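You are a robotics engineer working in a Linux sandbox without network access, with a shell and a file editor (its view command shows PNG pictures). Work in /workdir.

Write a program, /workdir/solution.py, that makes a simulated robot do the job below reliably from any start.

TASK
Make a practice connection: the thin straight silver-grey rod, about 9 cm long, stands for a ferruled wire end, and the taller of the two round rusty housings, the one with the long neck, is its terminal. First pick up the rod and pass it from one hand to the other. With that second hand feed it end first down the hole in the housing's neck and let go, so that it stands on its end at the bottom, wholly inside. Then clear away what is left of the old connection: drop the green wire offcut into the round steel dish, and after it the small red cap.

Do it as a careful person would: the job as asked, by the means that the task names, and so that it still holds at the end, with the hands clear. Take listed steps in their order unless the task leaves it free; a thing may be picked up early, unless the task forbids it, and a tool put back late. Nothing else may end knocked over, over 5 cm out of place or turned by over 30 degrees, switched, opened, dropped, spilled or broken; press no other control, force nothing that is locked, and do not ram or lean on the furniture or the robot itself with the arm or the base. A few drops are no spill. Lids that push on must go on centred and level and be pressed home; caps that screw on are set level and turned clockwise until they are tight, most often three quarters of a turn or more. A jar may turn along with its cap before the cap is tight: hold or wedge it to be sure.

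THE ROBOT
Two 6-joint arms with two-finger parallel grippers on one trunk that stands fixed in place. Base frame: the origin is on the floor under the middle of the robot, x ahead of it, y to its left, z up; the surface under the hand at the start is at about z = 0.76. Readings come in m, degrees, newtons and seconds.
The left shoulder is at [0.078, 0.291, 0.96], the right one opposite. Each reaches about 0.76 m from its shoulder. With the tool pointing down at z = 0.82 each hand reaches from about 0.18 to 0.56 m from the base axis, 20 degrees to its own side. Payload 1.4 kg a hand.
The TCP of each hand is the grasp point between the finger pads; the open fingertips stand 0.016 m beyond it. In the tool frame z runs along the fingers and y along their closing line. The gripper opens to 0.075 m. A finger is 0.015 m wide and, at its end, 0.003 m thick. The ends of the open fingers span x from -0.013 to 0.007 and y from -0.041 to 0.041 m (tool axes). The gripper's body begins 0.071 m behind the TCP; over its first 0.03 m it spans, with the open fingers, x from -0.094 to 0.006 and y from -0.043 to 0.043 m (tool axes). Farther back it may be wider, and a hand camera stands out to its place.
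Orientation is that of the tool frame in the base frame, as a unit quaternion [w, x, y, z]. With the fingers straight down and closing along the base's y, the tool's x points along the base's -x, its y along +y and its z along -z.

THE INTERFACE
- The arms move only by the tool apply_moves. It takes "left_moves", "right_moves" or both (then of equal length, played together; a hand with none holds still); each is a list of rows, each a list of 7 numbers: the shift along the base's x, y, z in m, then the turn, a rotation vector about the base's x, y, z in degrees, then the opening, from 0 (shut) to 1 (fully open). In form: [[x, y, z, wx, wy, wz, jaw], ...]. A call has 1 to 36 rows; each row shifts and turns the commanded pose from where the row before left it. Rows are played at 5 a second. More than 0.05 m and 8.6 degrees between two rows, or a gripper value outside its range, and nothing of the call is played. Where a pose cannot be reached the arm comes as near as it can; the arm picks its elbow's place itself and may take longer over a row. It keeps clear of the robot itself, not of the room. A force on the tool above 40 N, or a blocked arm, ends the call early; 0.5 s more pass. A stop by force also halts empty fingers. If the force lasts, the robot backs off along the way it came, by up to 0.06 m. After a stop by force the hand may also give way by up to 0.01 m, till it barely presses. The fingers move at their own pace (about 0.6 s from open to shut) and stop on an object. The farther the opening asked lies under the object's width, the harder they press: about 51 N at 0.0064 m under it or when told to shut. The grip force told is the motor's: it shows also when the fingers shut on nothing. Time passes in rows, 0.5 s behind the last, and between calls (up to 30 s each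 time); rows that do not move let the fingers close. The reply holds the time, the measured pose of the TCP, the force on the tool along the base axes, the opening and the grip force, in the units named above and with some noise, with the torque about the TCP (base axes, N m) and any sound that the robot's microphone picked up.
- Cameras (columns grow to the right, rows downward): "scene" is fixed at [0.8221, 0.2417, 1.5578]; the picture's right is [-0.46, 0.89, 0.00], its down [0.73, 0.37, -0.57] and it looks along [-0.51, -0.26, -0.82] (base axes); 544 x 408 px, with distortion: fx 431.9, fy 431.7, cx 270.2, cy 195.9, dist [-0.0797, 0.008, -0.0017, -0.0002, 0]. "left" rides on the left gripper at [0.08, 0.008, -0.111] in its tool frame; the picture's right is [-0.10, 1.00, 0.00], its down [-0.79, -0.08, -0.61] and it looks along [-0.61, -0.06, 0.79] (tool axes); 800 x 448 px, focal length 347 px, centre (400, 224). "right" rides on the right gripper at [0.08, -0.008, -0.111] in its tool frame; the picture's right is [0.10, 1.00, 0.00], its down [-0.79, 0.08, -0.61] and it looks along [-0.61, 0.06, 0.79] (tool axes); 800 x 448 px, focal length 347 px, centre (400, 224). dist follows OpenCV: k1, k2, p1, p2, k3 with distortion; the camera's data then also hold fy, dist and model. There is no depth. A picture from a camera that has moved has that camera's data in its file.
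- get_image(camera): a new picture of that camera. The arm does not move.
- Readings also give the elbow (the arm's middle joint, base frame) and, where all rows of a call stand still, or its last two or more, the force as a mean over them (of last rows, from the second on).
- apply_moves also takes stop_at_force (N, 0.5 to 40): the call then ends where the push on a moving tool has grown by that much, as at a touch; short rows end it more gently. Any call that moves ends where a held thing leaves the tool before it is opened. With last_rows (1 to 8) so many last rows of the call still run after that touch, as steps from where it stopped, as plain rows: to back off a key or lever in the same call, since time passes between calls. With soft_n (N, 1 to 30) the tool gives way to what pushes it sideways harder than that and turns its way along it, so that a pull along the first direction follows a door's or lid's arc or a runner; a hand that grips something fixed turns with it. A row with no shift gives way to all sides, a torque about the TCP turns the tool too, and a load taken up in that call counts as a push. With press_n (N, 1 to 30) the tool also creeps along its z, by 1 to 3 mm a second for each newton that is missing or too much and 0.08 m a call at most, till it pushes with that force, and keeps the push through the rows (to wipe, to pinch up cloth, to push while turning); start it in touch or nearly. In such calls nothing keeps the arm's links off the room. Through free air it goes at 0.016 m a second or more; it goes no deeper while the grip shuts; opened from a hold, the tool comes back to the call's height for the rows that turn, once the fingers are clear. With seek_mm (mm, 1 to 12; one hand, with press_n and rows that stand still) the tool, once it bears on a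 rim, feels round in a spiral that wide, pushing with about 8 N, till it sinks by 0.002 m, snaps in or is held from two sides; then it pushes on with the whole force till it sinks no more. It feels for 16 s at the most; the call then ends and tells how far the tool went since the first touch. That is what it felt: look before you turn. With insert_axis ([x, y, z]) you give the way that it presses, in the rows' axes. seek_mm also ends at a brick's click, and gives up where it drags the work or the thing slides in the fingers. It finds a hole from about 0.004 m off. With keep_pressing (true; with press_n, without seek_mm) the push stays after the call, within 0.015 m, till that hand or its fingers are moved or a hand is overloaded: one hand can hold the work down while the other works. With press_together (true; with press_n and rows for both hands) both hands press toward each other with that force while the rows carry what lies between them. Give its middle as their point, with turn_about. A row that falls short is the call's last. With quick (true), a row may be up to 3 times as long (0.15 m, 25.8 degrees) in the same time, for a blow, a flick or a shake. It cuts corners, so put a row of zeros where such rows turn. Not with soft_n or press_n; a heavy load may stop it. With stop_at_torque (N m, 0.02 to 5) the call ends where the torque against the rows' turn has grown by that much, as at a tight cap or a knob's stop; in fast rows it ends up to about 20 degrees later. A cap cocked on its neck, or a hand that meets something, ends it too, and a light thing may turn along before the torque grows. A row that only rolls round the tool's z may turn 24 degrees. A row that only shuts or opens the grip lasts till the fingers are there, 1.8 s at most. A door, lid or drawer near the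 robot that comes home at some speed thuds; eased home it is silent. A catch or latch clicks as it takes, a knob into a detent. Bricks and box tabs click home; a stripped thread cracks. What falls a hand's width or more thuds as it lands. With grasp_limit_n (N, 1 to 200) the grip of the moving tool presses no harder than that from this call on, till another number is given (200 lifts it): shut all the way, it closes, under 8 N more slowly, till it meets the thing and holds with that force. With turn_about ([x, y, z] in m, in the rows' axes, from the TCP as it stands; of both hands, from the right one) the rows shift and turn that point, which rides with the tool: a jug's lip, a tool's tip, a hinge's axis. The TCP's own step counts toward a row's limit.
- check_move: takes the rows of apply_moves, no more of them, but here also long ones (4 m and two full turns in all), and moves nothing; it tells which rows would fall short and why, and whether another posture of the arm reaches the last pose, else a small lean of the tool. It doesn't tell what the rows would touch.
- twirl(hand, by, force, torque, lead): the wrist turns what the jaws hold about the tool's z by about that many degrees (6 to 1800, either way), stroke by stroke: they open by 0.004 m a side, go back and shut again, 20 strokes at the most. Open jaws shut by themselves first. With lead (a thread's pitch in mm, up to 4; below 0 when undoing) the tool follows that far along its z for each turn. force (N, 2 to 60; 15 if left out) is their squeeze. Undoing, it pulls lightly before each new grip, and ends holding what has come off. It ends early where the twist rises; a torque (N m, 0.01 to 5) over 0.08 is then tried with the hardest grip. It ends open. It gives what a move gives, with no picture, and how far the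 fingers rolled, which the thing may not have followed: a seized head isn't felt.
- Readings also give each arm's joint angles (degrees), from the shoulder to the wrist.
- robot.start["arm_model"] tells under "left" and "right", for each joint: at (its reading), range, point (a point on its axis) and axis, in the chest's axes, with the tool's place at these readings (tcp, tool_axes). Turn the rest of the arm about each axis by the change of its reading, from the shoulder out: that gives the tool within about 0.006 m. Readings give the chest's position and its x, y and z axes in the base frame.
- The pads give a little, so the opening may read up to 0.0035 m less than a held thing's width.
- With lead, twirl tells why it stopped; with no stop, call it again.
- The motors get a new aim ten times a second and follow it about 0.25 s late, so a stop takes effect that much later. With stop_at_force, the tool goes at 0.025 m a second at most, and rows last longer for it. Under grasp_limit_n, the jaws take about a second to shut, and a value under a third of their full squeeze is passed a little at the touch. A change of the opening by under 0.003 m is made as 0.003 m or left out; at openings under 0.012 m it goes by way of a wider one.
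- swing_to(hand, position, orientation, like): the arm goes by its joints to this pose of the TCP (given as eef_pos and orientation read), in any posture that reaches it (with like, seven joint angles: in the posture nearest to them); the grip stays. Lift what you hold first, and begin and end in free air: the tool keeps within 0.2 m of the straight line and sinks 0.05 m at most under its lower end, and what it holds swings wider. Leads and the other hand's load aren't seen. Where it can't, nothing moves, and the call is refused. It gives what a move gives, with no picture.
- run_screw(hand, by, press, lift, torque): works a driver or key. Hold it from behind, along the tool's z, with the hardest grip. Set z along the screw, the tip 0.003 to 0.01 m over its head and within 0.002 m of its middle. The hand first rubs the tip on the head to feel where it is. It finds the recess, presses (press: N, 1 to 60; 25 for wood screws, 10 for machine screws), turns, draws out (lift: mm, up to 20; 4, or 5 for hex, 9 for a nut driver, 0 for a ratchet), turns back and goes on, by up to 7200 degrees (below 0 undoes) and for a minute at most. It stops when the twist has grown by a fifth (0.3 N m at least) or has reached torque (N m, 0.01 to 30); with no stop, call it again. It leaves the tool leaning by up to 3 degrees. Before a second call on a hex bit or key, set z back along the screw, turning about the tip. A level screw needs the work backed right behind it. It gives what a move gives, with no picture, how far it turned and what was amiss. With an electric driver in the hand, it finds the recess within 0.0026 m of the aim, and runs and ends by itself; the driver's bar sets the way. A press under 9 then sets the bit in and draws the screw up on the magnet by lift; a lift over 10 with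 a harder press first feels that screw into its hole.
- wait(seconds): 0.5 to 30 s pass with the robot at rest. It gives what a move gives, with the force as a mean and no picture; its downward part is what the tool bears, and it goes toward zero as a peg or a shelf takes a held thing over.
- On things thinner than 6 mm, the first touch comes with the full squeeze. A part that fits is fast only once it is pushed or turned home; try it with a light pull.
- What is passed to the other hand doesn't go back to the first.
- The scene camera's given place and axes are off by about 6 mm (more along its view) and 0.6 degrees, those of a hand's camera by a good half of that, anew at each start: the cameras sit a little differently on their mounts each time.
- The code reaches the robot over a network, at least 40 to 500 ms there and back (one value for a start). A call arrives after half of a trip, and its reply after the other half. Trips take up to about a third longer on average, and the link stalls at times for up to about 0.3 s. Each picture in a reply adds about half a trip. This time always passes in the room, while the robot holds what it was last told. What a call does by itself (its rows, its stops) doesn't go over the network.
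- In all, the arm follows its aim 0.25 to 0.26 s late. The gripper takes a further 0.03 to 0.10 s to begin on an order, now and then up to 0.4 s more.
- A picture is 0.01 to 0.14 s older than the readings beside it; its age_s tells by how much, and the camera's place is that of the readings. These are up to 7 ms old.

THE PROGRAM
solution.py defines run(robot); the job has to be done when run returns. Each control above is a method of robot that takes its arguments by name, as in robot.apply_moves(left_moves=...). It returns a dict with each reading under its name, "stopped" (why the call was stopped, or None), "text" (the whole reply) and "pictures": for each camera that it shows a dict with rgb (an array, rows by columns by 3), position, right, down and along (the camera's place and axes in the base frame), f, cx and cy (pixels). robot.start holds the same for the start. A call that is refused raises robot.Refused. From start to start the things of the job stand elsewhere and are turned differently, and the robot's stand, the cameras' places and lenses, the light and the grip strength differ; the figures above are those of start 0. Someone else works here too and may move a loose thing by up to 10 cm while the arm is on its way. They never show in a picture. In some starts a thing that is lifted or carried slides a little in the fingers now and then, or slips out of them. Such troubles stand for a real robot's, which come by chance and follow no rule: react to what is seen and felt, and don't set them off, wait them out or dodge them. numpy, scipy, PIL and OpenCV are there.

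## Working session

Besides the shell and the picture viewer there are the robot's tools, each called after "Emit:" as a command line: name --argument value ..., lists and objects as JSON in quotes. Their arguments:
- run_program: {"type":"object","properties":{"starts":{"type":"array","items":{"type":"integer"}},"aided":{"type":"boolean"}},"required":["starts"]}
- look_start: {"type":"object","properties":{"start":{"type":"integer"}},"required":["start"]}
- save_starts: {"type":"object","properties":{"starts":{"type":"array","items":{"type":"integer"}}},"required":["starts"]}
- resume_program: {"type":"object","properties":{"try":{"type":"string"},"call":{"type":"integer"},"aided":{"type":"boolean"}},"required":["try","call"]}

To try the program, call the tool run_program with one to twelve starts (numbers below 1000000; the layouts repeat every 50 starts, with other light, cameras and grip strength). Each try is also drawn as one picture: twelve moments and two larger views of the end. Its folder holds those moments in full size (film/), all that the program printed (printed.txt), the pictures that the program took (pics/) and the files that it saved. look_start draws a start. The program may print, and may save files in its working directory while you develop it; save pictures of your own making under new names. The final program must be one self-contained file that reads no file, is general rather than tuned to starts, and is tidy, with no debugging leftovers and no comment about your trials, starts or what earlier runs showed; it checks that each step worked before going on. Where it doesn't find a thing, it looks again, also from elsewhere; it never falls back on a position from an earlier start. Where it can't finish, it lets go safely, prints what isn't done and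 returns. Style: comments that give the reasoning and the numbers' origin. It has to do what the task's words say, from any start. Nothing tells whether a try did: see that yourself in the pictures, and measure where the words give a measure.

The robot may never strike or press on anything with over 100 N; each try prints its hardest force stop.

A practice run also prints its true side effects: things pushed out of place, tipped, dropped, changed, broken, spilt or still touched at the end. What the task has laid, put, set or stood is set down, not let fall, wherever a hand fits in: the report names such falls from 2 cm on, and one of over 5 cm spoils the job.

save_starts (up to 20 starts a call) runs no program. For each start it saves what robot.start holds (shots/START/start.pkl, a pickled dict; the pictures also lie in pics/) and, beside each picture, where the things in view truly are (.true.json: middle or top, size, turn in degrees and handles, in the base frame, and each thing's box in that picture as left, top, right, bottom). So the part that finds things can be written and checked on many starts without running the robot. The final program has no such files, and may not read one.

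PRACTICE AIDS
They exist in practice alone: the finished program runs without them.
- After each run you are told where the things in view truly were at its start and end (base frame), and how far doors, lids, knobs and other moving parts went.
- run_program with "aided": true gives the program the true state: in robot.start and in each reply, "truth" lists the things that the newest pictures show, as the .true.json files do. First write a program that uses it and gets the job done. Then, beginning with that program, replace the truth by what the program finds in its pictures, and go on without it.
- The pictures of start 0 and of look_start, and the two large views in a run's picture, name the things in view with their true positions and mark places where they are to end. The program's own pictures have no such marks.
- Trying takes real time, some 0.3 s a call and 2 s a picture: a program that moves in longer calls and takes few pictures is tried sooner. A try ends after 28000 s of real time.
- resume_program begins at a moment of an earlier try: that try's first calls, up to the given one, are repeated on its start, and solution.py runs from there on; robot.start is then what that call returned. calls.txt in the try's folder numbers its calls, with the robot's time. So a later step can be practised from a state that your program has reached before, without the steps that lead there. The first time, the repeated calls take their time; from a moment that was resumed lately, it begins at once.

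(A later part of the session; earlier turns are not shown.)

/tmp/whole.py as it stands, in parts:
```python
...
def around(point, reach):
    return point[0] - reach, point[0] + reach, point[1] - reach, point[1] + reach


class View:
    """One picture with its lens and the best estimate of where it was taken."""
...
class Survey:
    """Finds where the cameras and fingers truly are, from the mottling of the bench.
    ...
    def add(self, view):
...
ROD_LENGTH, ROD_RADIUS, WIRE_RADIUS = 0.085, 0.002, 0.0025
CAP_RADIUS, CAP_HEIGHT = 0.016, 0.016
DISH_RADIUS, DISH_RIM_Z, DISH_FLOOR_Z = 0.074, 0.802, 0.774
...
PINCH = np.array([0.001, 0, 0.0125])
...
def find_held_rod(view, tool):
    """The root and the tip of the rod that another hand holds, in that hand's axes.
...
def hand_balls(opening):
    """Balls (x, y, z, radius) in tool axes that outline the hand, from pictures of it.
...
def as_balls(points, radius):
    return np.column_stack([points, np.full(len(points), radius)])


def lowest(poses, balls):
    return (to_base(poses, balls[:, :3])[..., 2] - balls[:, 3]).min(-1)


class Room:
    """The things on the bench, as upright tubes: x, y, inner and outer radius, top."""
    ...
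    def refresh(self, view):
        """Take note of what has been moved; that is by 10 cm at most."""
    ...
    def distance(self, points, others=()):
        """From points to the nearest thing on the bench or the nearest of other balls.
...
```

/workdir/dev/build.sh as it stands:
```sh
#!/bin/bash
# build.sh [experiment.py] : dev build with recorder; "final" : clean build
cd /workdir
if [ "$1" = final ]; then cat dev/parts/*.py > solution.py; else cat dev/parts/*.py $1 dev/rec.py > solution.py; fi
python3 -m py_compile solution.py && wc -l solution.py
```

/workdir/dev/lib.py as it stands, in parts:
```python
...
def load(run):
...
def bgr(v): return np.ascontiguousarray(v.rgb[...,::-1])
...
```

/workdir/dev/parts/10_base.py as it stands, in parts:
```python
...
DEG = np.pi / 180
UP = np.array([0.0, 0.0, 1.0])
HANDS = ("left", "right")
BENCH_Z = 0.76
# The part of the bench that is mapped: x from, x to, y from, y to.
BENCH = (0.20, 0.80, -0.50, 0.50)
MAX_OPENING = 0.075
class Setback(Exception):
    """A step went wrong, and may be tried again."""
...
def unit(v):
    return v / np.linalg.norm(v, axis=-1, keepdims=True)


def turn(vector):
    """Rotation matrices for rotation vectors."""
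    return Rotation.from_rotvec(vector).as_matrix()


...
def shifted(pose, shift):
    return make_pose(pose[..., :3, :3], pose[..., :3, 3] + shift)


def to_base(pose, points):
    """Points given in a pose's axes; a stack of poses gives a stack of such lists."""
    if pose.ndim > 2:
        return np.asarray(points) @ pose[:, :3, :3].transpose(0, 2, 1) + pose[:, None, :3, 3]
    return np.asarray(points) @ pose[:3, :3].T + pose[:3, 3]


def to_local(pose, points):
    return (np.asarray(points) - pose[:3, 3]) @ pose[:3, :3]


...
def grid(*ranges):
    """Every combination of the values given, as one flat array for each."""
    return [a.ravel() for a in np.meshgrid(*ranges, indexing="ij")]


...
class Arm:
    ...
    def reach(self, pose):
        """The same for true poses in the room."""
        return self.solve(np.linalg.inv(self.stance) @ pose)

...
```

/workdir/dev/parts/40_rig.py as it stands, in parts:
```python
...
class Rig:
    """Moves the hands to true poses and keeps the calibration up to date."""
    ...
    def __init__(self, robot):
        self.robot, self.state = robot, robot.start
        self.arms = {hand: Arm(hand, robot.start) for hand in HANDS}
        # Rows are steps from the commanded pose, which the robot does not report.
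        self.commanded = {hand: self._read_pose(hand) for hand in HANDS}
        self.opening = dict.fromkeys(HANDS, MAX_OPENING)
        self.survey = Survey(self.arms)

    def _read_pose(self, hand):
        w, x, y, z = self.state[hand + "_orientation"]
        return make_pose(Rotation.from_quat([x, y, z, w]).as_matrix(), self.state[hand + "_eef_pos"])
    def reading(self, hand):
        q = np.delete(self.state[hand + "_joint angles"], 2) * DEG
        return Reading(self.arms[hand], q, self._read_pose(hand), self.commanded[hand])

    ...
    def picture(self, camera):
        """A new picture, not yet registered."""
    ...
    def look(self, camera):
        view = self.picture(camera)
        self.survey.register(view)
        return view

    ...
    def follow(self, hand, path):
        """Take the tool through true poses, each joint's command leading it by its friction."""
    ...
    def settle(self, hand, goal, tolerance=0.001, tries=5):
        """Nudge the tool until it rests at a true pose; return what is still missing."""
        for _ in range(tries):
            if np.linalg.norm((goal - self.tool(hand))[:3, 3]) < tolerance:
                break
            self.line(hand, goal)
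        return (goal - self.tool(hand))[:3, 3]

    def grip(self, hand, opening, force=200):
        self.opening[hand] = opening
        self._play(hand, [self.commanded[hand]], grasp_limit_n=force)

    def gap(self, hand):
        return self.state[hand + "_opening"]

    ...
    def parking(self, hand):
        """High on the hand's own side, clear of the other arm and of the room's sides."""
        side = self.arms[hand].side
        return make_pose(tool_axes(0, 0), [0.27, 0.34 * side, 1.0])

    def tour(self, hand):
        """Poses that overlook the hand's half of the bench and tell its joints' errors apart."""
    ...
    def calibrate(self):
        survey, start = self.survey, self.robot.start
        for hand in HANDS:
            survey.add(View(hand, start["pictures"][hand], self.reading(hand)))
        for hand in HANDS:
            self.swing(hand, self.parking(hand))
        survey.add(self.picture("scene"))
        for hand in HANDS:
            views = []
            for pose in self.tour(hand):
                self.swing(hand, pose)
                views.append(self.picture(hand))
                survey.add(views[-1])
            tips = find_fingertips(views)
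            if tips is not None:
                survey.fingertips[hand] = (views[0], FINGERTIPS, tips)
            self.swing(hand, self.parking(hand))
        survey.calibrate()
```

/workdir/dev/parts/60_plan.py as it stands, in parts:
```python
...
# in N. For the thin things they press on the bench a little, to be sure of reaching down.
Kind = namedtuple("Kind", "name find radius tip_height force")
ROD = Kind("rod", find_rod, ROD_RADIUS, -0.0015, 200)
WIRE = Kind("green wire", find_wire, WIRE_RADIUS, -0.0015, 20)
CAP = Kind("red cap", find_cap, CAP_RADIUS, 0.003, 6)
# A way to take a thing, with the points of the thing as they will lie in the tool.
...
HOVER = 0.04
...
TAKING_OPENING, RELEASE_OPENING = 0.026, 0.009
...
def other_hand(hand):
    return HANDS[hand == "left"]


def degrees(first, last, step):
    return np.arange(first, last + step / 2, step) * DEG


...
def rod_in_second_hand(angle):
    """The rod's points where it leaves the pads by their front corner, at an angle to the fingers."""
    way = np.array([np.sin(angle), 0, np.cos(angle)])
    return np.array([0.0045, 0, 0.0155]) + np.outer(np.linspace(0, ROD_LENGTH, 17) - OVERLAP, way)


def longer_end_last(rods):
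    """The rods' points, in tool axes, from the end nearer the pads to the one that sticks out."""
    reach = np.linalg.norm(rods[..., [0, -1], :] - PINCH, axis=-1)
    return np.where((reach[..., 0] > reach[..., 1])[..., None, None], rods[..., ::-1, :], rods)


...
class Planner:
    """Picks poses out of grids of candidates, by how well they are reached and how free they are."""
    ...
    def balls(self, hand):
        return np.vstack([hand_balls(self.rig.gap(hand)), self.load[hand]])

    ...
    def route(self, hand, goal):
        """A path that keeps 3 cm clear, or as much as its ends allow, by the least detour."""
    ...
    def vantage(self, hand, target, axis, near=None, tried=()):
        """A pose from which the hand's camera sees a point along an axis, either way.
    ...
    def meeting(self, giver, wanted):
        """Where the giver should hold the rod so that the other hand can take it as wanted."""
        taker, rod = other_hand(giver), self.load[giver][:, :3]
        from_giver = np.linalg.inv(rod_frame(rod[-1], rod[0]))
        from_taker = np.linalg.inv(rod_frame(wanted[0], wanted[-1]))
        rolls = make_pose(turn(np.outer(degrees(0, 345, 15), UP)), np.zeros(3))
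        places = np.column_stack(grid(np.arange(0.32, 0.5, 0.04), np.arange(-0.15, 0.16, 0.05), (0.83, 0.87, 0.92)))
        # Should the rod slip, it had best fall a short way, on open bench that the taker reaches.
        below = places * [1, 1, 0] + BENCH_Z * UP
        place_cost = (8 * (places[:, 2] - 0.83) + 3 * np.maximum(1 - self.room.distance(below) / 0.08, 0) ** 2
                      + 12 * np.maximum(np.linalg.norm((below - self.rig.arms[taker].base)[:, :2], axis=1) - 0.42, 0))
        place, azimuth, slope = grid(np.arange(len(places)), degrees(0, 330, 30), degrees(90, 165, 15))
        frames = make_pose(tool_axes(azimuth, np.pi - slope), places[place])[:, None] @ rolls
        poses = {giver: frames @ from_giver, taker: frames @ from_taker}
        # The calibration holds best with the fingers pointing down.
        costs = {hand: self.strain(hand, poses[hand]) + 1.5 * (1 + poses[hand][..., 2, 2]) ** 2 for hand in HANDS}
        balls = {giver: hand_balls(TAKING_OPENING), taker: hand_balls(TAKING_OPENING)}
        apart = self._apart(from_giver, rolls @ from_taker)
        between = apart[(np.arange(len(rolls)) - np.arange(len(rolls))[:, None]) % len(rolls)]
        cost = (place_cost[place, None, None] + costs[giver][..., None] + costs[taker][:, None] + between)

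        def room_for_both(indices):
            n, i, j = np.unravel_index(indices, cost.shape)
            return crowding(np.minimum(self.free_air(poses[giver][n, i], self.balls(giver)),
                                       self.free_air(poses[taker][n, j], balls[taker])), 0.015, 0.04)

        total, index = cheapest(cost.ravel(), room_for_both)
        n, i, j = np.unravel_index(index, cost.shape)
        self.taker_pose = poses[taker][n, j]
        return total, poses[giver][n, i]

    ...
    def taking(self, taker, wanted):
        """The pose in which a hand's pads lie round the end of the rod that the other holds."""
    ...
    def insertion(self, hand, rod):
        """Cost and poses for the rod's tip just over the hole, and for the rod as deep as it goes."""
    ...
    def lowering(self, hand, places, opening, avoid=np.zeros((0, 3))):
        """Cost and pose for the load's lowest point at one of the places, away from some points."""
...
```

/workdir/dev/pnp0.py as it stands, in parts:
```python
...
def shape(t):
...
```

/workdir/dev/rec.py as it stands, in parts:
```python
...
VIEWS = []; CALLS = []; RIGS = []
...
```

View /workdir/view/meet.png

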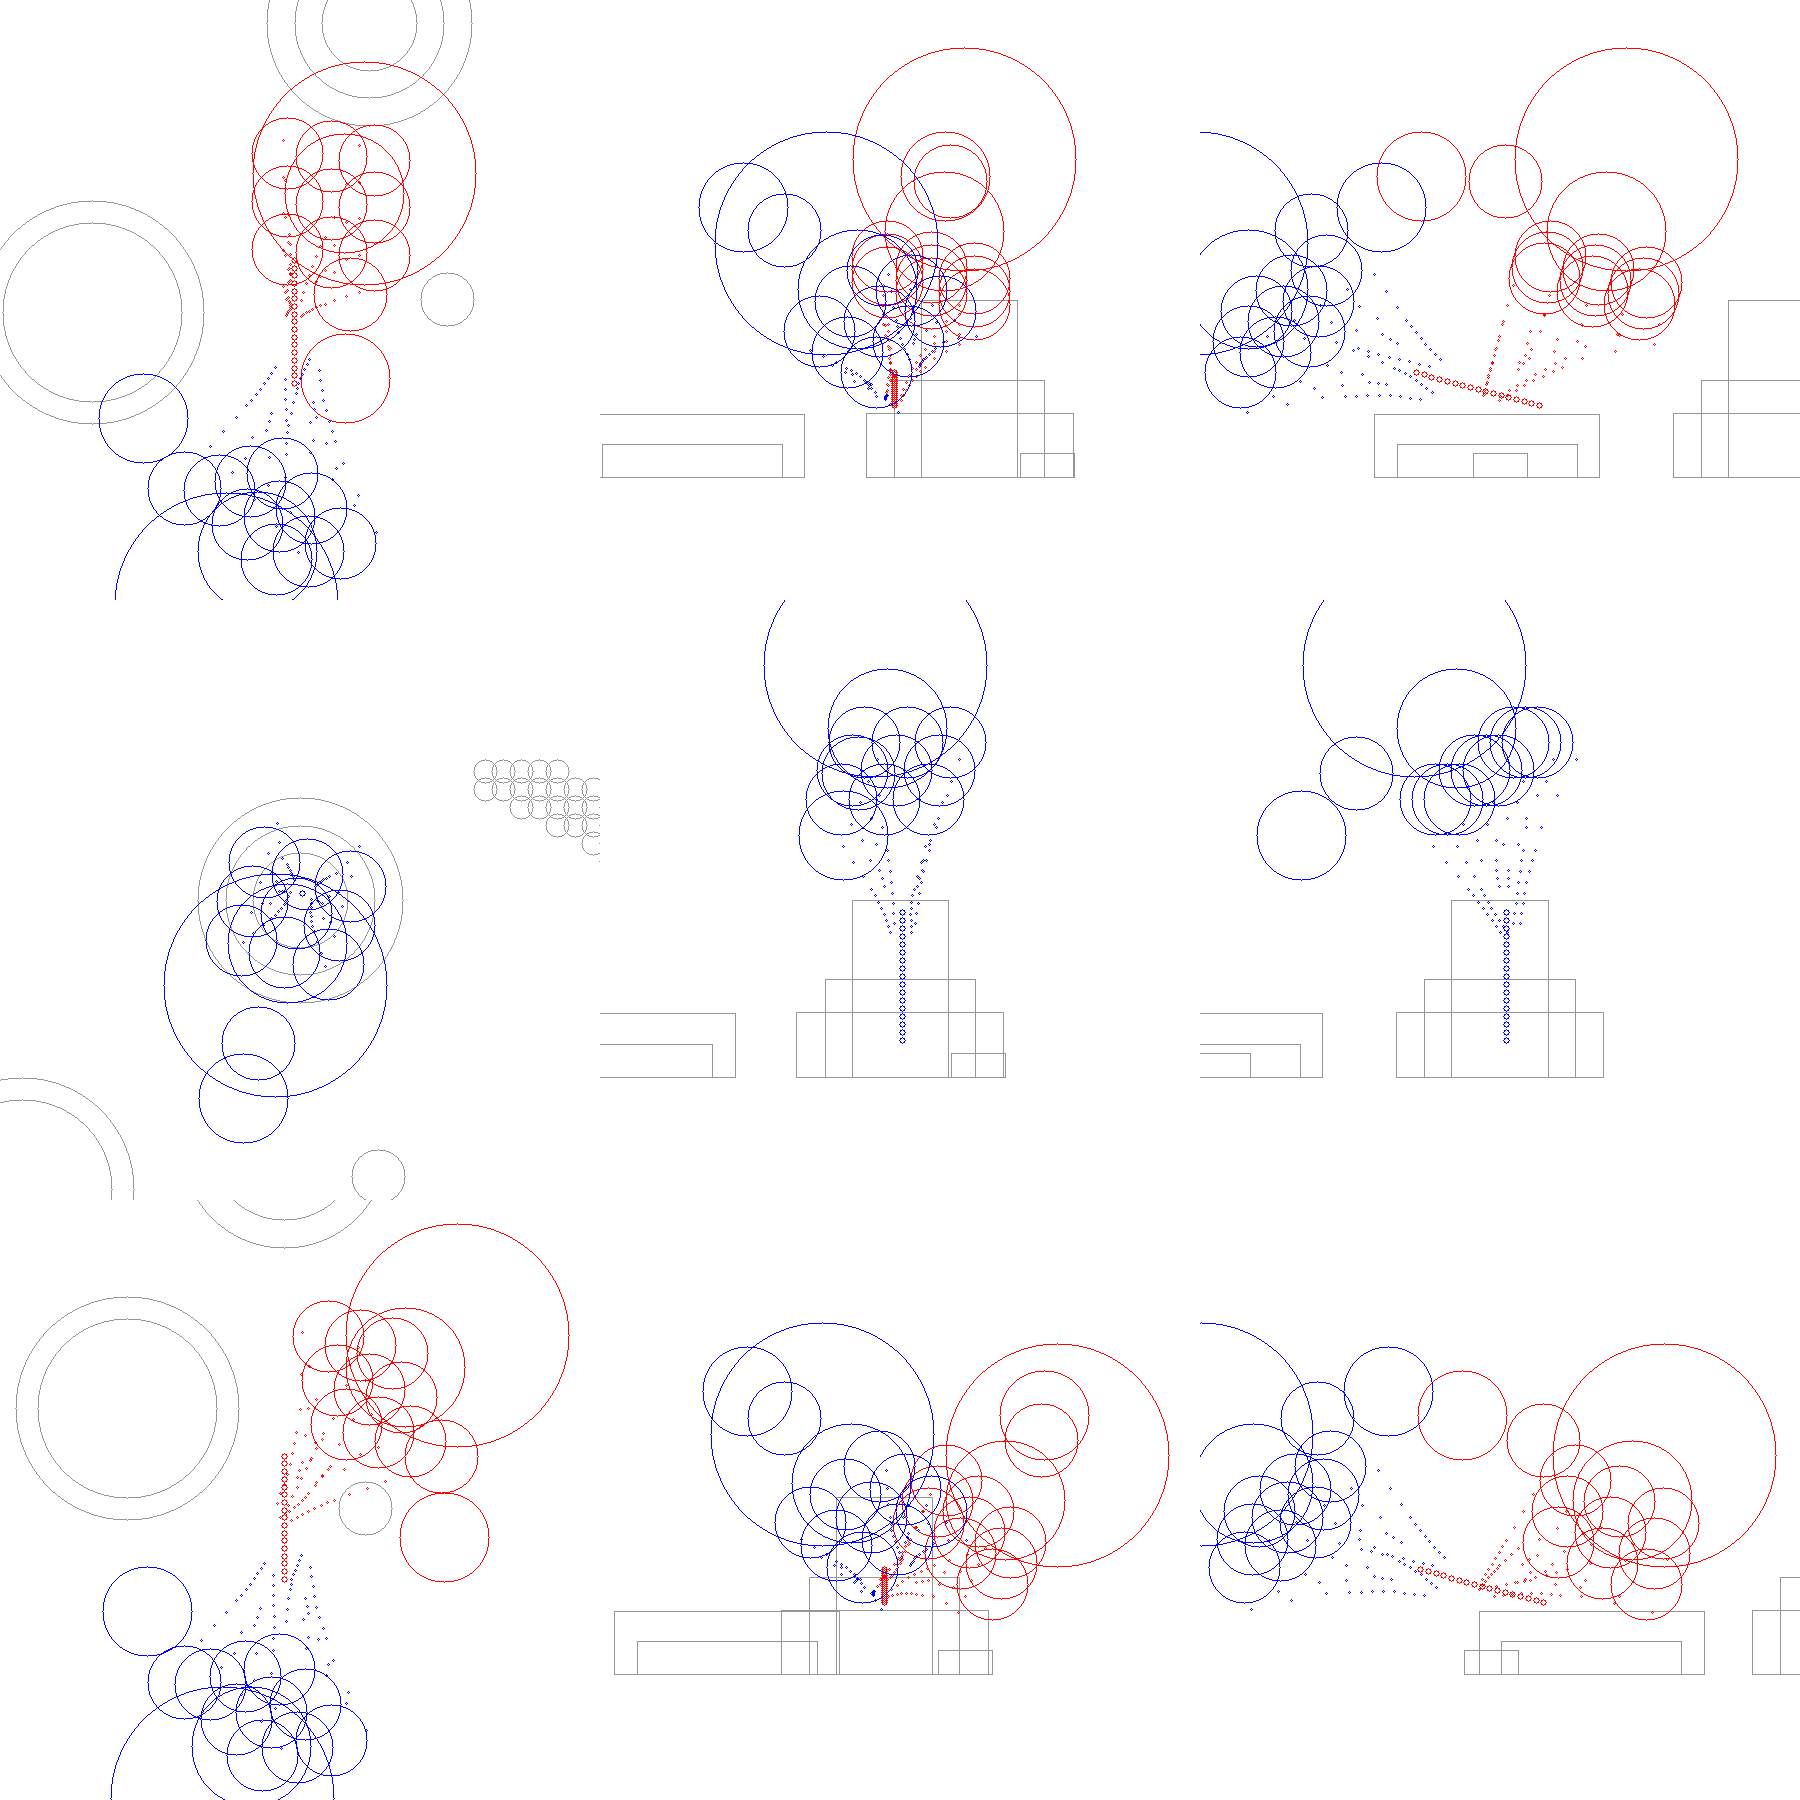

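```bash
cd /workdir; python3 - <<'E'
p='/workdir/dev/parts/60_plan.py'; s=open(p).read()
s=s.replace("grid(np.arange(0.32, 0.5, 0.04), np.arange(-0.15, 0.16, 0.05), (0.83, 0.87, 0.92))","grid(np.arange(0.34, 0.5, 0.035), np.arange(-0.15, 0.16, 0.05), (0.83, 0.87, 0.92))")
s=s.replace('''        below = places * [1, 1, 0] + BENCH_Z * UP
        place_cost = (8 * (places[:, 2] - 0.83) + 3 * np.maximum(1 - self.room.distance(below) / 0.08, 0) ** 2
''','''        below = places * [1, 1, 0] + BENCH_Z * UP
        open_bench = np.minimum(self.room.distance(below), (below[:, 0] - BENCH_EDGE) / 2)
        place_cost = (8 * (places[:, 2] - 0.83) + 3 * np.maximum(1 - open_bench / 0.08, 0) ** 2
''')
s=s.replace("        self.taker_pose = poses[taker][n, j]\n","")
open(p,'w').write(s)
p='/workdir/dev/parts/10_base.py'; s=open(p).read()
s=s.replace("BENCH_Z = 0.76\n","BENCH_Z, BENCH_EDGE = 0.76, 0.25\n")
open(p,'w').write(s)
p='/workdir/dev/parts/40_rig.py'; s=open(p).read()
s=s.replace('''        survey, start = self.survey, self.robot.start
        for hand in HANDS:
            survey.add(View(hand, start["pictures"][hand], self.reading(hand)))
''','''        survey = self.survey
''')
s=s.replace('''        self.survey = Survey(self.arms)
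''','''        self.survey = Survey(self.arms)
        for hand in HANDS:
            self.survey.add(View(hand, robot.start["pictures"][hand], self.reading(hand)))
''')
open(p,'w').write(s)
E
cat > dev/parts/70_job.py <<'E'


# ---------------------------------------------------------------- the job

NOTHING = np.zeros((0, 4))


def nearest_on(points, spot):
    """The point nearest to a spot on the line through a thing's points."""
    line = np.linspace(points, np.roll(points, -1, 0), 12)[:, :max(len(points) - 1, 1)].reshape(-1, 3)
    return line[np.linalg.norm(line - spot, axis=1).argmin()]


class Job:
    def __init__(self, robot):
        self.rig = Rig(robot)
        self.room = self.plan = None
        # The hand that the rod has been passed to; from then on the other must not have it.
        self.second = None

    # ---- small motions and looks

    def travel(self, hand, goal):
        self.rig.follow(hand, self.plan.route(hand, goal))

    def park(self, hand):
        if np.linalg.norm((self.rig.parking(hand) - self.rig.tool(hand))[:3, 3]) > 0.02:
            self.travel(hand, self.rig.parking(hand))

    def rise(self, hand, height=HOVER):
        self.rig.line(hand, shifted(self.rig.tool(hand), height * UP), step=0.008)

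    def holder(self):
        return next((hand for hand in HANDS if len(self.plan.load[hand])), None)

    def grips(self, hand):
        """Whether shut jaws have something between them."""
        return self.rig.gap(hand) > 0.0008

    def release(self, hand, opening):
        self.rig.grip(hand, opening)
        self.plan.load[hand] = NOTHING

    def views_of(self, hand, target, axis=UP, near=None):
        """Pictures of a place, from one side after another for as long as they are asked for."""
        tried = []
        for _ in range(3):
            tried.append(self.plan.vantage(hand, target, axis, near, tried))
            self.travel(hand, tried[-1])
            yield self.rig.look(hand)

    def views_of_bench(self):
        for hand in HANDS:
            self.park(hand)
        yield self.rig.look("scene")
        for hand in HANDS:
            for pose in self.rig.tour(hand):
                self.travel(hand, pose)
                yield self.rig.look(hand)
            self.park(hand)

    def locate(self, kind):
        for view in self.views_of_bench():
            self.room.refresh(view)
            points = kind.find(view, self.room.area)
            if points is not None:
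                return points
        raise Setback(f"the {kind.name} is not to be seen")

    def inspect(self, hand):
        """Measure how the rod lies in a hand, with the other's camera; return the picture."""
        tool = self.rig.tool(hand)
        for view in self.views_of(other_hand(hand), to_base(tool, self.plan.load[hand][11, :3]), tool[:3, 1]):
            ends = find_held_rod(view, self.rig.tool(hand))
            if ends is not None:
                self.plan.load[hand] = as_balls(np.linspace(*ends, 17), ROD_RADIUS)
                return view
        raise Setback(f"the rod is not to be seen in the {hand} hand")

    # ---- picking up and putting down

    def pick(self, kind, points, hands, grip_cost):
        """Take a thing that was seen at these points; return the hand that has it."""
        rig, plan = self.rig, self.plan

        def best_grasp(points, hands):
            if kind is CAP:
                self.room.cap = None
            grasp = min((plan.grasp(hand, kind, points, grip_cost) for hand in hands), key=lambda g: g.cost)
            if not np.isfinite(grasp.cost):
                raise Setback(f"the {kind.name} lies where it cannot be taken")
            return grasp

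        grasp = best_grasp(points, hands)
        hand, place = grasp.hand, points.mean(0)
        self.park(other_hand(hand))
        rig.grip(hand, MAX_OPENING)
        for view in self.views_of(hand, place, near=grasp.pose):
            points = kind.find(view, around(place, 0.08))
            if points is not None:
                break
        else:
            raise Setback(f"the {kind.name} is no longer where it was seen")
        grasp = best_grasp(points, [hand])
        rig.grip(hand, grasp.opening)
        self.travel(hand, shifted(grasp.pose, HOVER * UP))
        # A last look from close by, where the fingers may hide a part of it.
        spot = nearest_on(points, to_base(grasp.pose, PINCH))
        seen = kind.find(rig.look(hand), around(place, 0.08), least=kind.least_seen)
        shift = None if seen is None else nearest_on(seen, spot) - spot
        if shift is None or np.linalg.norm(shift) > 0.006:
            raise Setback(f"the {kind.name} has been moved")
        pose = shifted(grasp.pose, shift)
        rig.line(hand, shifted(pose, 0.009 * UP), step=0.008)
        rig.settle(hand, shifted(pose, 0.009 * UP), tolerance=0.0015, tries=2)
        rig.line(hand, pose, step=0.003)
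        rig.settle(hand, pose, tolerance=0.0025, tries=2)
        rig.grip(hand, 0, kind.force)
        plan.load[hand] = as_balls(longer_end_last(grasp.load), kind.radius)
        self.rise(hand)
        if not self.grips(hand):
            raise Setback(f"the {kind.name} did not come up with the hand")
        return hand

    def lower(self, hand, places, avoid=np.zeros((0, 3))):
        """Bring the load over the best of the places; return how to let go of it there."""
        opening = self.rig.gap(hand) + 0.014
        cost, pose = self.plan.lowering(hand, places, opening, avoid)
        if not np.isfinite(cost):
            raise Setback(f"the {hand} hand finds no place to let go")
        self.travel(hand, shifted(pose, HOVER * UP))
        return pose, opening

    def let_go(self, hand, pose, opening):
        self.rig.line(hand, pose, step=0.006)
        self.rig.settle(hand, pose, tolerance=0.002, tries=1)
        self.release(hand, opening)
        self.rise(hand)

    def set_down(self, hand):
        """Put the load on open bench, within easy reach of this hand."""
        side = self.rig.arms[hand].side
        places = np.column_stack(grid(np.arange(0.36, 0.49, 0.03), side * np.arange(-0.1, 0.36, 0.04), [BENCH_Z + 0.002]))
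        self.park(other_hand(hand))
        self.let_go(hand, *self.lower(hand, places[np.argsort(-self.room.distance(places))[:8]]))

    # ---- the steps

    def prepare(self):
        self.rig.calibrate()
        self.room = Room(self.rig.survey.views[len(HANDS):])
        self.plan = Planner(self.rig, self.room)

    def hand_over(self, giver):
        rig, plan, taker = self.rig, self.plan, other_hand(giver)
        wanted = min((rod_in_second_hand(angle) for angle in degrees(30, 55, 5)),
                     key=lambda rod: plan.insertion(taker, rod)[0])
        self.park(taker)
        cost, pose = plan.meeting(giver, wanted)
        if not np.isfinite(cost):
            self.set_down(giver)
            raise Setback("the rod sat badly for passing")
        self.travel(giver, pose)
        rig.look(giver)
        rig.grip(taker, MAX_OPENING)
        self.inspect(giver)
        cost, pose = plan.taking(taker, wanted)
        if not np.isfinite(cost):
            raise Setback("the rod has shifted in the fingers")
        # The pads come along the rod from beyond its end.
        ready = shifted(pose, 0.035 * pose[:3, :3] @ unit(wanted[0] - wanted[-1]))
        rig.grip(taker, TAKING_OPENING)
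        self.travel(taker, ready)
        rig.look(taker)
        rig.line(taker, pose, step=0.006)
        rig.settle(taker, pose)
        rig.look(taker); rig.look(giver)  #DEV
        rig.grip(taker, 0, ROD.force)
        if not self.grips(taker):
            self.release(taker, TAKING_OPENING)
            rig.line(taker, ready)
            raise Setback("the second hand missed the rod")
        self.second = taker
        rod = to_local(rig.tool(taker), to_base(rig.tool(giver), plan.load[giver][::-1, :3]))
        plan.load[taker] = as_balls(rod * [1, 0, 1], ROD_RADIUS)
        self.release(giver, TAKING_OPENING)
        tool = rig.tool(giver)
        rig.line(giver, shifted(tool, -0.05 * tool[:3, 2]), step=0.008)
        self.park(giver)

    def feed(self, hand):
        rig, plan = self.rig, self.plan

        def poses():
            cost, above, deep = plan.insertion(hand, plan.load[hand][:, :3])
            if not np.isfinite(cost):
                self.set_down(hand)
                raise Setback("the rod sat badly for feeding")
            return above, deep

        self.travel(hand, poses()[0])
        rig.look(hand)
        self.room.refresh(self.inspect(hand))
        above, deep = poses()
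        rig.line(hand, above)
        rig.settle(hand, above)
        rig.line(hand, shifted(deep, 0.01 * UP), step=0.006)
        rig.settle(hand, shifted(deep, 0.01 * UP))
        rig.line(hand, deep, step=0.003)
        rig.look(other_hand(hand))  #DEV
        self.release(hand, RELEASE_OPENING)
        self.rise(hand, 0.05)
        self.park(other_hand(hand))
        next(self.views_of(hand, self.room.mouth))  #DEV

    def connect(self):
        if self.holder() is None:
            hands, grip_cost = ([self.second], cost_for_feeding) if self.second else (HANDS, cost_for_passing)
            self.pick(ROD, self.locate(ROD), hands, grip_cost)
        if self.second is None:
            self.hand_over(self.holder())
        self.feed(self.second)

    def in_dish(self, kind, hand):
        for view in self.views_of(hand, self.room.dish):
            self.room.refresh(view)
            points = kind.find(view, around(self.room.dish, 0.09), DISH_FLOOR_Z, kind.least_seen)
            if points is not None:
                return np.linalg.norm((points - self.room.dish)[:, :2], axis=1).max() < DISH_RADIUS
        return False

    def clear_away(self, kind):
        hand = self.holder() or self.pick(kind, self.locate(kind), HANDS, cost_for_carrying)
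        for view in self.views_of(hand, self.room.dish):
            if self.room.refresh(view)[1]:
                break
        x, y = grid(np.arange(-0.03, 0.031, 0.01), np.arange(-0.03, 0.031, 0.01))
        places = np.column_stack([x + self.room.dish[0], y + self.room.dish[1], 0 * x + DISH_FLOOR_Z + 0.01])
        pose, opening = self.lower(hand, places)
        self.rig.look(hand)
        self.let_go(hand, pose, opening)
        self.rig.grip(hand, MAX_OPENING)
        if not self.in_dish(kind, hand):
            raise Setback(f"the {kind.name} is not in the dish")

    def recover(self):
        """After a setback, take stock of what the hands hold and get them off the bench."""
        for hand in HANDS if self.plan else ():
            if not self.grips(hand):
                self.plan.load[hand] = NOTHING
            if lowest(self.rig.tool(hand), self.plan.balls(hand)) < BENCH_Z + 0.02:
                self.rise(hand)

    def persist(self, step, tries=1):
        for _ in range(tries):
            try:
                self.recover()
                return step()
            except (Setback, self.rig.robot.Refused) as trouble:
                print(f"Setback: {trouble}.")
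        raise Unfinished


def run(robot):
    job = Job(robot)
    steps = {"finding the housing and the dish": job.prepare,
             "passing the rod and standing it in the housing": job.connect,
             "dropping the green wire into the dish": lambda: job.clear_away(WIRE),
             "dropping the red cap into the dish": lambda: job.clear_away(CAP)}
    for done, step in enumerate(steps.values()):
        try:
            job.persist(step)
        except Unfinished:
            print("Not done: " + "; ".join(list(steps)[done:]) + ".")
            return
    for hand in HANDS:
        job.park(hand)
E
python3 - <<'E'
p='/workdir/dev/parts/60_plan.py'; s=open(p).read()
s=s.replace('''Kind = namedtuple("Kind", "name find radius tip_height force")
ROD = Kind("rod", find_rod, ROD_RADIUS, -0.0015, 200)
WIRE = Kind("green wire", find_wire, WIRE_RADIUS, -0.0015, 20)
CAP = Kind("red cap", find_cap, CAP_RADIUS, 0.003, 6)''','''Kind = namedtuple("Kind", "name find least_seen radius tip_height force")
ROD = Kind("rod", find_rod, 0.04, ROD_RADIUS, -0.0015, 200)
WIRE = Kind("green wire", find_wire, 0.035, WIRE_RADIUS, -0.0015, 20)
CAP = Kind("red cap", find_cap, 0.022, CAP_RADIUS, 0.003, 6)''')
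open(p,'w').write(s)
E
cat >> dev/rec.py <<'E'
def _trace(cls, name, show):
    f = getattr(cls, name)
    def g(self, *a, **k):
        r = f(self, *a, **k)
        try: m = show(self, r, *a, **k)
        except Exception as e: m = 'trace failed %r' % e
        if m: print('  [%d t%.0f v%d] %s: %s' % (len(CALLS), RIGS[0].state['time'], len(VIEWS), name, m))
        return r
    setattr(cls, name, g)
def _d(h, pose):
    e = Rotation.from_matrix(pose[:3, :3] @ turn([0, np.pi, 0])).as_euler('ZXY') / DEG
    return f"p{pose[:3,3].round(3)} h{e[0]:.0f} s{e[1]:.0f} t{-e[2]:.0f} m{RIGS[0].arms[h].reach(pose)[1]/DEG:.0f}"
def _mm(v): return (np.asarray(v) * 1e3).round(1)
_trace(Rig, 'grip', lambda s, r, h, o, f=200: o < 0.012 and f"{h} to {o:.3f} f{f}: gap {s.gap(h)} force {s.state[h+'_grip_force']} z {lowest(s.tool(h), hand_balls(s.gap(h)))-BENCH_Z:.4f}")
_trace(Rig, 'settle', lambda s, r, h, *a, **k: f"{h} miss {_mm(r)} F {s.state[h+'_ft_force']}")
_trace(Job, 'inspect', lambda s, r, h: f"{h} root {_mm(s.plan.load[h][0,:3])} tip {_mm(s.plan.load[h][-1,:3])} gap {s.rig.gap(h)}")
_trace(Job, 'pick', lambda s, r, k, *a: f"{k.name} {r} {_d(r, s.rig.tool(r))} root {_mm(s.plan.load[r][0,:3])} tip {_mm(s.plan.load[r][-1,:3])} gap {s.rig.gap(r)}")
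_trace(Job, 'hand_over', lambda s, r, h: f"root {_mm(s.plan.load[s.second][0,:3])} tip {_mm(s.plan.load[s.second][-1,:3])} gap {s.rig.gap(s.second)}")
_trace(Planner, 'meeting', lambda s, r, h, w: f"{r[0]:.1f} {_d(h, r[1])} wanted {_mm(w[0])} {_mm(w[-1])}")
_trace(Planner, 'taking', lambda s, r, h, w: f"{r[0]:.1f} {_d(h, r[1])}")
_trace(Planner, 'lowering', lambda s, r, h, *a: f"{r[0]:.1f} {_d(h, r[1])}")
E
dev/build.sh
```

```text
1636 solution.py
```

Emit:
run_program --starts '[0]' --aided true

```text
start 0: the program ran to its end; ended at 185 s after 85 calls; force stops 0; side effects: none; picture: runs/007_start0/film.png
truly, at the start (base frame, m): welding rod stub middle [0.424, -0.209, 0.762], turned 68.0 degrees; green wire offcut middle [0.567, 0.207, 0.762], turned -87.0 degrees; steel parts dish middle [0.367, 0.185, 0.781], turned -6.0 degrees; red thread cap middle [0.376, -0.052, 0.768], turned 113.0 degrees; nut middle [0.325, 0.169, 0.778], turned -6.0 degrees; nut middle [0.387, 0.183, 0.778], turned -6.0 degrees; tall bearing housing middle [0.56, 0.0, 0.819], turned -90.0 degrees; yellow cold chisel middle [0.621, -0.185, 0.771], turned 62.0 degrees
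truly, at the end (base frame, m): welding rod stub middle [0.444, 0.276, 0.762], turned -101.0 degrees; tall housing bush top [0.56, 0.0, 0.76], turned -115.0 degrees; green wire offcut middle [0.567, 0.207, 0.762], turned -87.0 degrees; steel parts dish middle [0.367, 0.185, 0.781], turned -6.0 degrees; red thread cap middle [0.376, -0.052, 0.768], turned 113.0 degrees; nut middle [0.387, 0.183, 0.778], turned -6.0 degrees; short bearing housing middle [0.605, 0.411, 0.794], turned -43.0 degrees; nut middle [0.325, 0.169, 0.778], turned -6.0 degrees; tall bearing housing middle [0.56, 0.0, 0.819], turned -90.0 degrees; lattice gate middle [0.476, -0.636, 1.183], turned to 0.0 degrees (shut 32.0, open -35.0); slatted gate leaf middle [0.364, -0.691, 1.186], turned to 0.0 degrees (shut 0.0, open 170.0); rust flake middle [0.721, -0.015, 0.761], turned 44.0 degrees; yellow cold chisel middle [0.621, -0.185, 0.771], turned 62.0 degrees
truly, parts that move: lattice gate turns from 32 (shut) to -35 (open) degrees: 0 at the start, 0 to 0 on the way, 0 at the end; slatted gate leaf turns from 0 (shut) to 170 (open) degrees: 0 at the start, 0 to 0 on the way, 0 at the end
  [45 t100 v16] settle: right miss [ 0.3  0.  -0. ] F [1.8, 1.8, 1.1]
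  [46 t102 v16] settle: right miss [ 0.3  0.5 -0.8] F [2.4, 0.4, 4.6]
  [47 t103 v16] grip: right to 0.000 f200: gap 0.0028 force 51.3 z -0.0006
  [48 t105 v16] pick: rod right p[ 0.428 -0.2    0.812] h68 s0 t-0 m34 root [-31.6   0.   13.5] tip [55.4 -0.  13.5] gap 0.0028
  [48 t105 v16] meeting: 0.8 p[0.413 0.002 0.84 ] h-79 s-11 t-46 m13 wanted [-2.4  0.   5.7] [46.4  0.  75.3]
  [55 t122 v18] inspect: right root [-32.5  -0.   12.4] tip [52.5 -0.  12.9] gap 0.0028
  [55 t122 v18] taking: 0.0 p[0.407 0.049 0.874] h50 s-34 t2 m40
  [62 t135 v19] settle: left miss [-0.7 -0.3 -0.2] F [2.7, -0.7, -2.6]
  [67 t140 v21] grip: left to 0.000 f200: gap 0.0032 force 51.0 z 0.0977
  [70 t149 v21] hand_over: root [-2.6 -0.   5.3] tip [46.  -0.  75.1] gap 0.0032
  [79 t167 v24] inspect: left root [-21.7  -0.  -15.4] tip [30.2  0.  51.9] gap 0.0032
  [80 t173 v24] lowering: 5.5 p[0.452 0.313 0.794] h80 s0 t-30 m23
  [83 t182 v24] settle: left miss [ 2.8  0.5 -5.1] F [-2.0, 1.2, 4.7]
Setback: the rod sat badly for feeding.
Not done: passing the rod and standing it in the housing; dropping the green wire into the dish; dropping the red cap into the dish.
[real s 207 pictures 24 ]
```

```bash
cd /workdir; wc -l dev/parts/*; cat dev/mont.py; cat > dev/show.py <<'E'
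import sys; sys.path.insert(0,'/workdir/dev')
from lib import *
run=sys.argv[1]; D=load(run); V=D['V']
if len(sys.argv)==2:
    for i,v in enumerate(V): print(i,v.camera,v.call,v.tag)
else:
    ims=[]
    for i in map(int,sys.argv[2:]):
        im=bgr(V[i]); im=np.pad(im,((0,448-im.shape[0]),(0,800-im.shape[1]),(0,0))); cv2.putText(im,f'{i} {V[i].camera} {V[i].tag[:50]}',(5,15),0,.5,(0,255,255),1); ims.append(im)
    if len(ims)%2 and len(ims)>1: ims.append(0*ims[0])
    cv2.imwrite('/workdir/view/v.png',np.vstack([np.hstack(ims[i:i+2]) for i in range(0,len(ims),2)]))
E
python3 dev/show.py 007_start0 | tail -12; python3 dev/show.py 007_start0 14 15 16 17 18 19 20 21 22 23
```

```text
  182 dev/parts/10_base.py
  310 dev/parts/20_survey.py
  254 dev/parts/30_find.py
  171 dev/parts/40_rig.py
   96 dev/parts/50_room.py
  279 dev/parts/60_plan.py
  277 dev/parts/70_job.py
 1569 total
import sys,cv2,numpy as np
def mont(ims,cols):
    h=max(i.shape[0] for i in ims); w=max(i.shape[1] for i in ims)
    rows=(len(ims)+cols-1)//cols
    o=np.zeros((rows*h,cols*w,3),np.uint8)
    for k,i in enumerate(ims):
        o[k//cols*h:k//cols*h+i.shape[0],k%cols*w:k%cols*w+i.shape[1]]=i
    return o
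if __name__=='__main__':
    out=sys.argv[1]; cols=int(sys.argv[2])
    ims=[]
    for f in sys.argv[3:]:
        i=cv2.imread(f); cv2.putText(i,f[-32:],(3,14),0,0.45,(0,255,255),1); ims.append(i)
    cv2.imwrite(out,mont(ims,cols))
12 right 34 calibrate < prepare < persist
13 scene 36 views_of_bench < locate < connect < persist
14 right 40 views_of < pick < g < connect
15 right 44 pick < g < connect < persist
16 right 51 hand_over < g < connect < persist
17 left 55 views_of < inspect < g < hand_over
18 left 59 hand_over < g < connect < persist
19 left 64 hand_over < g < connect < persist
20 right 66 hand_over < g < connect < persist
21 left 73 feed < connect < persist
22 right 76 views_of < inspect < g < feed
23 right 79 views_of < inspect < g < feed
```

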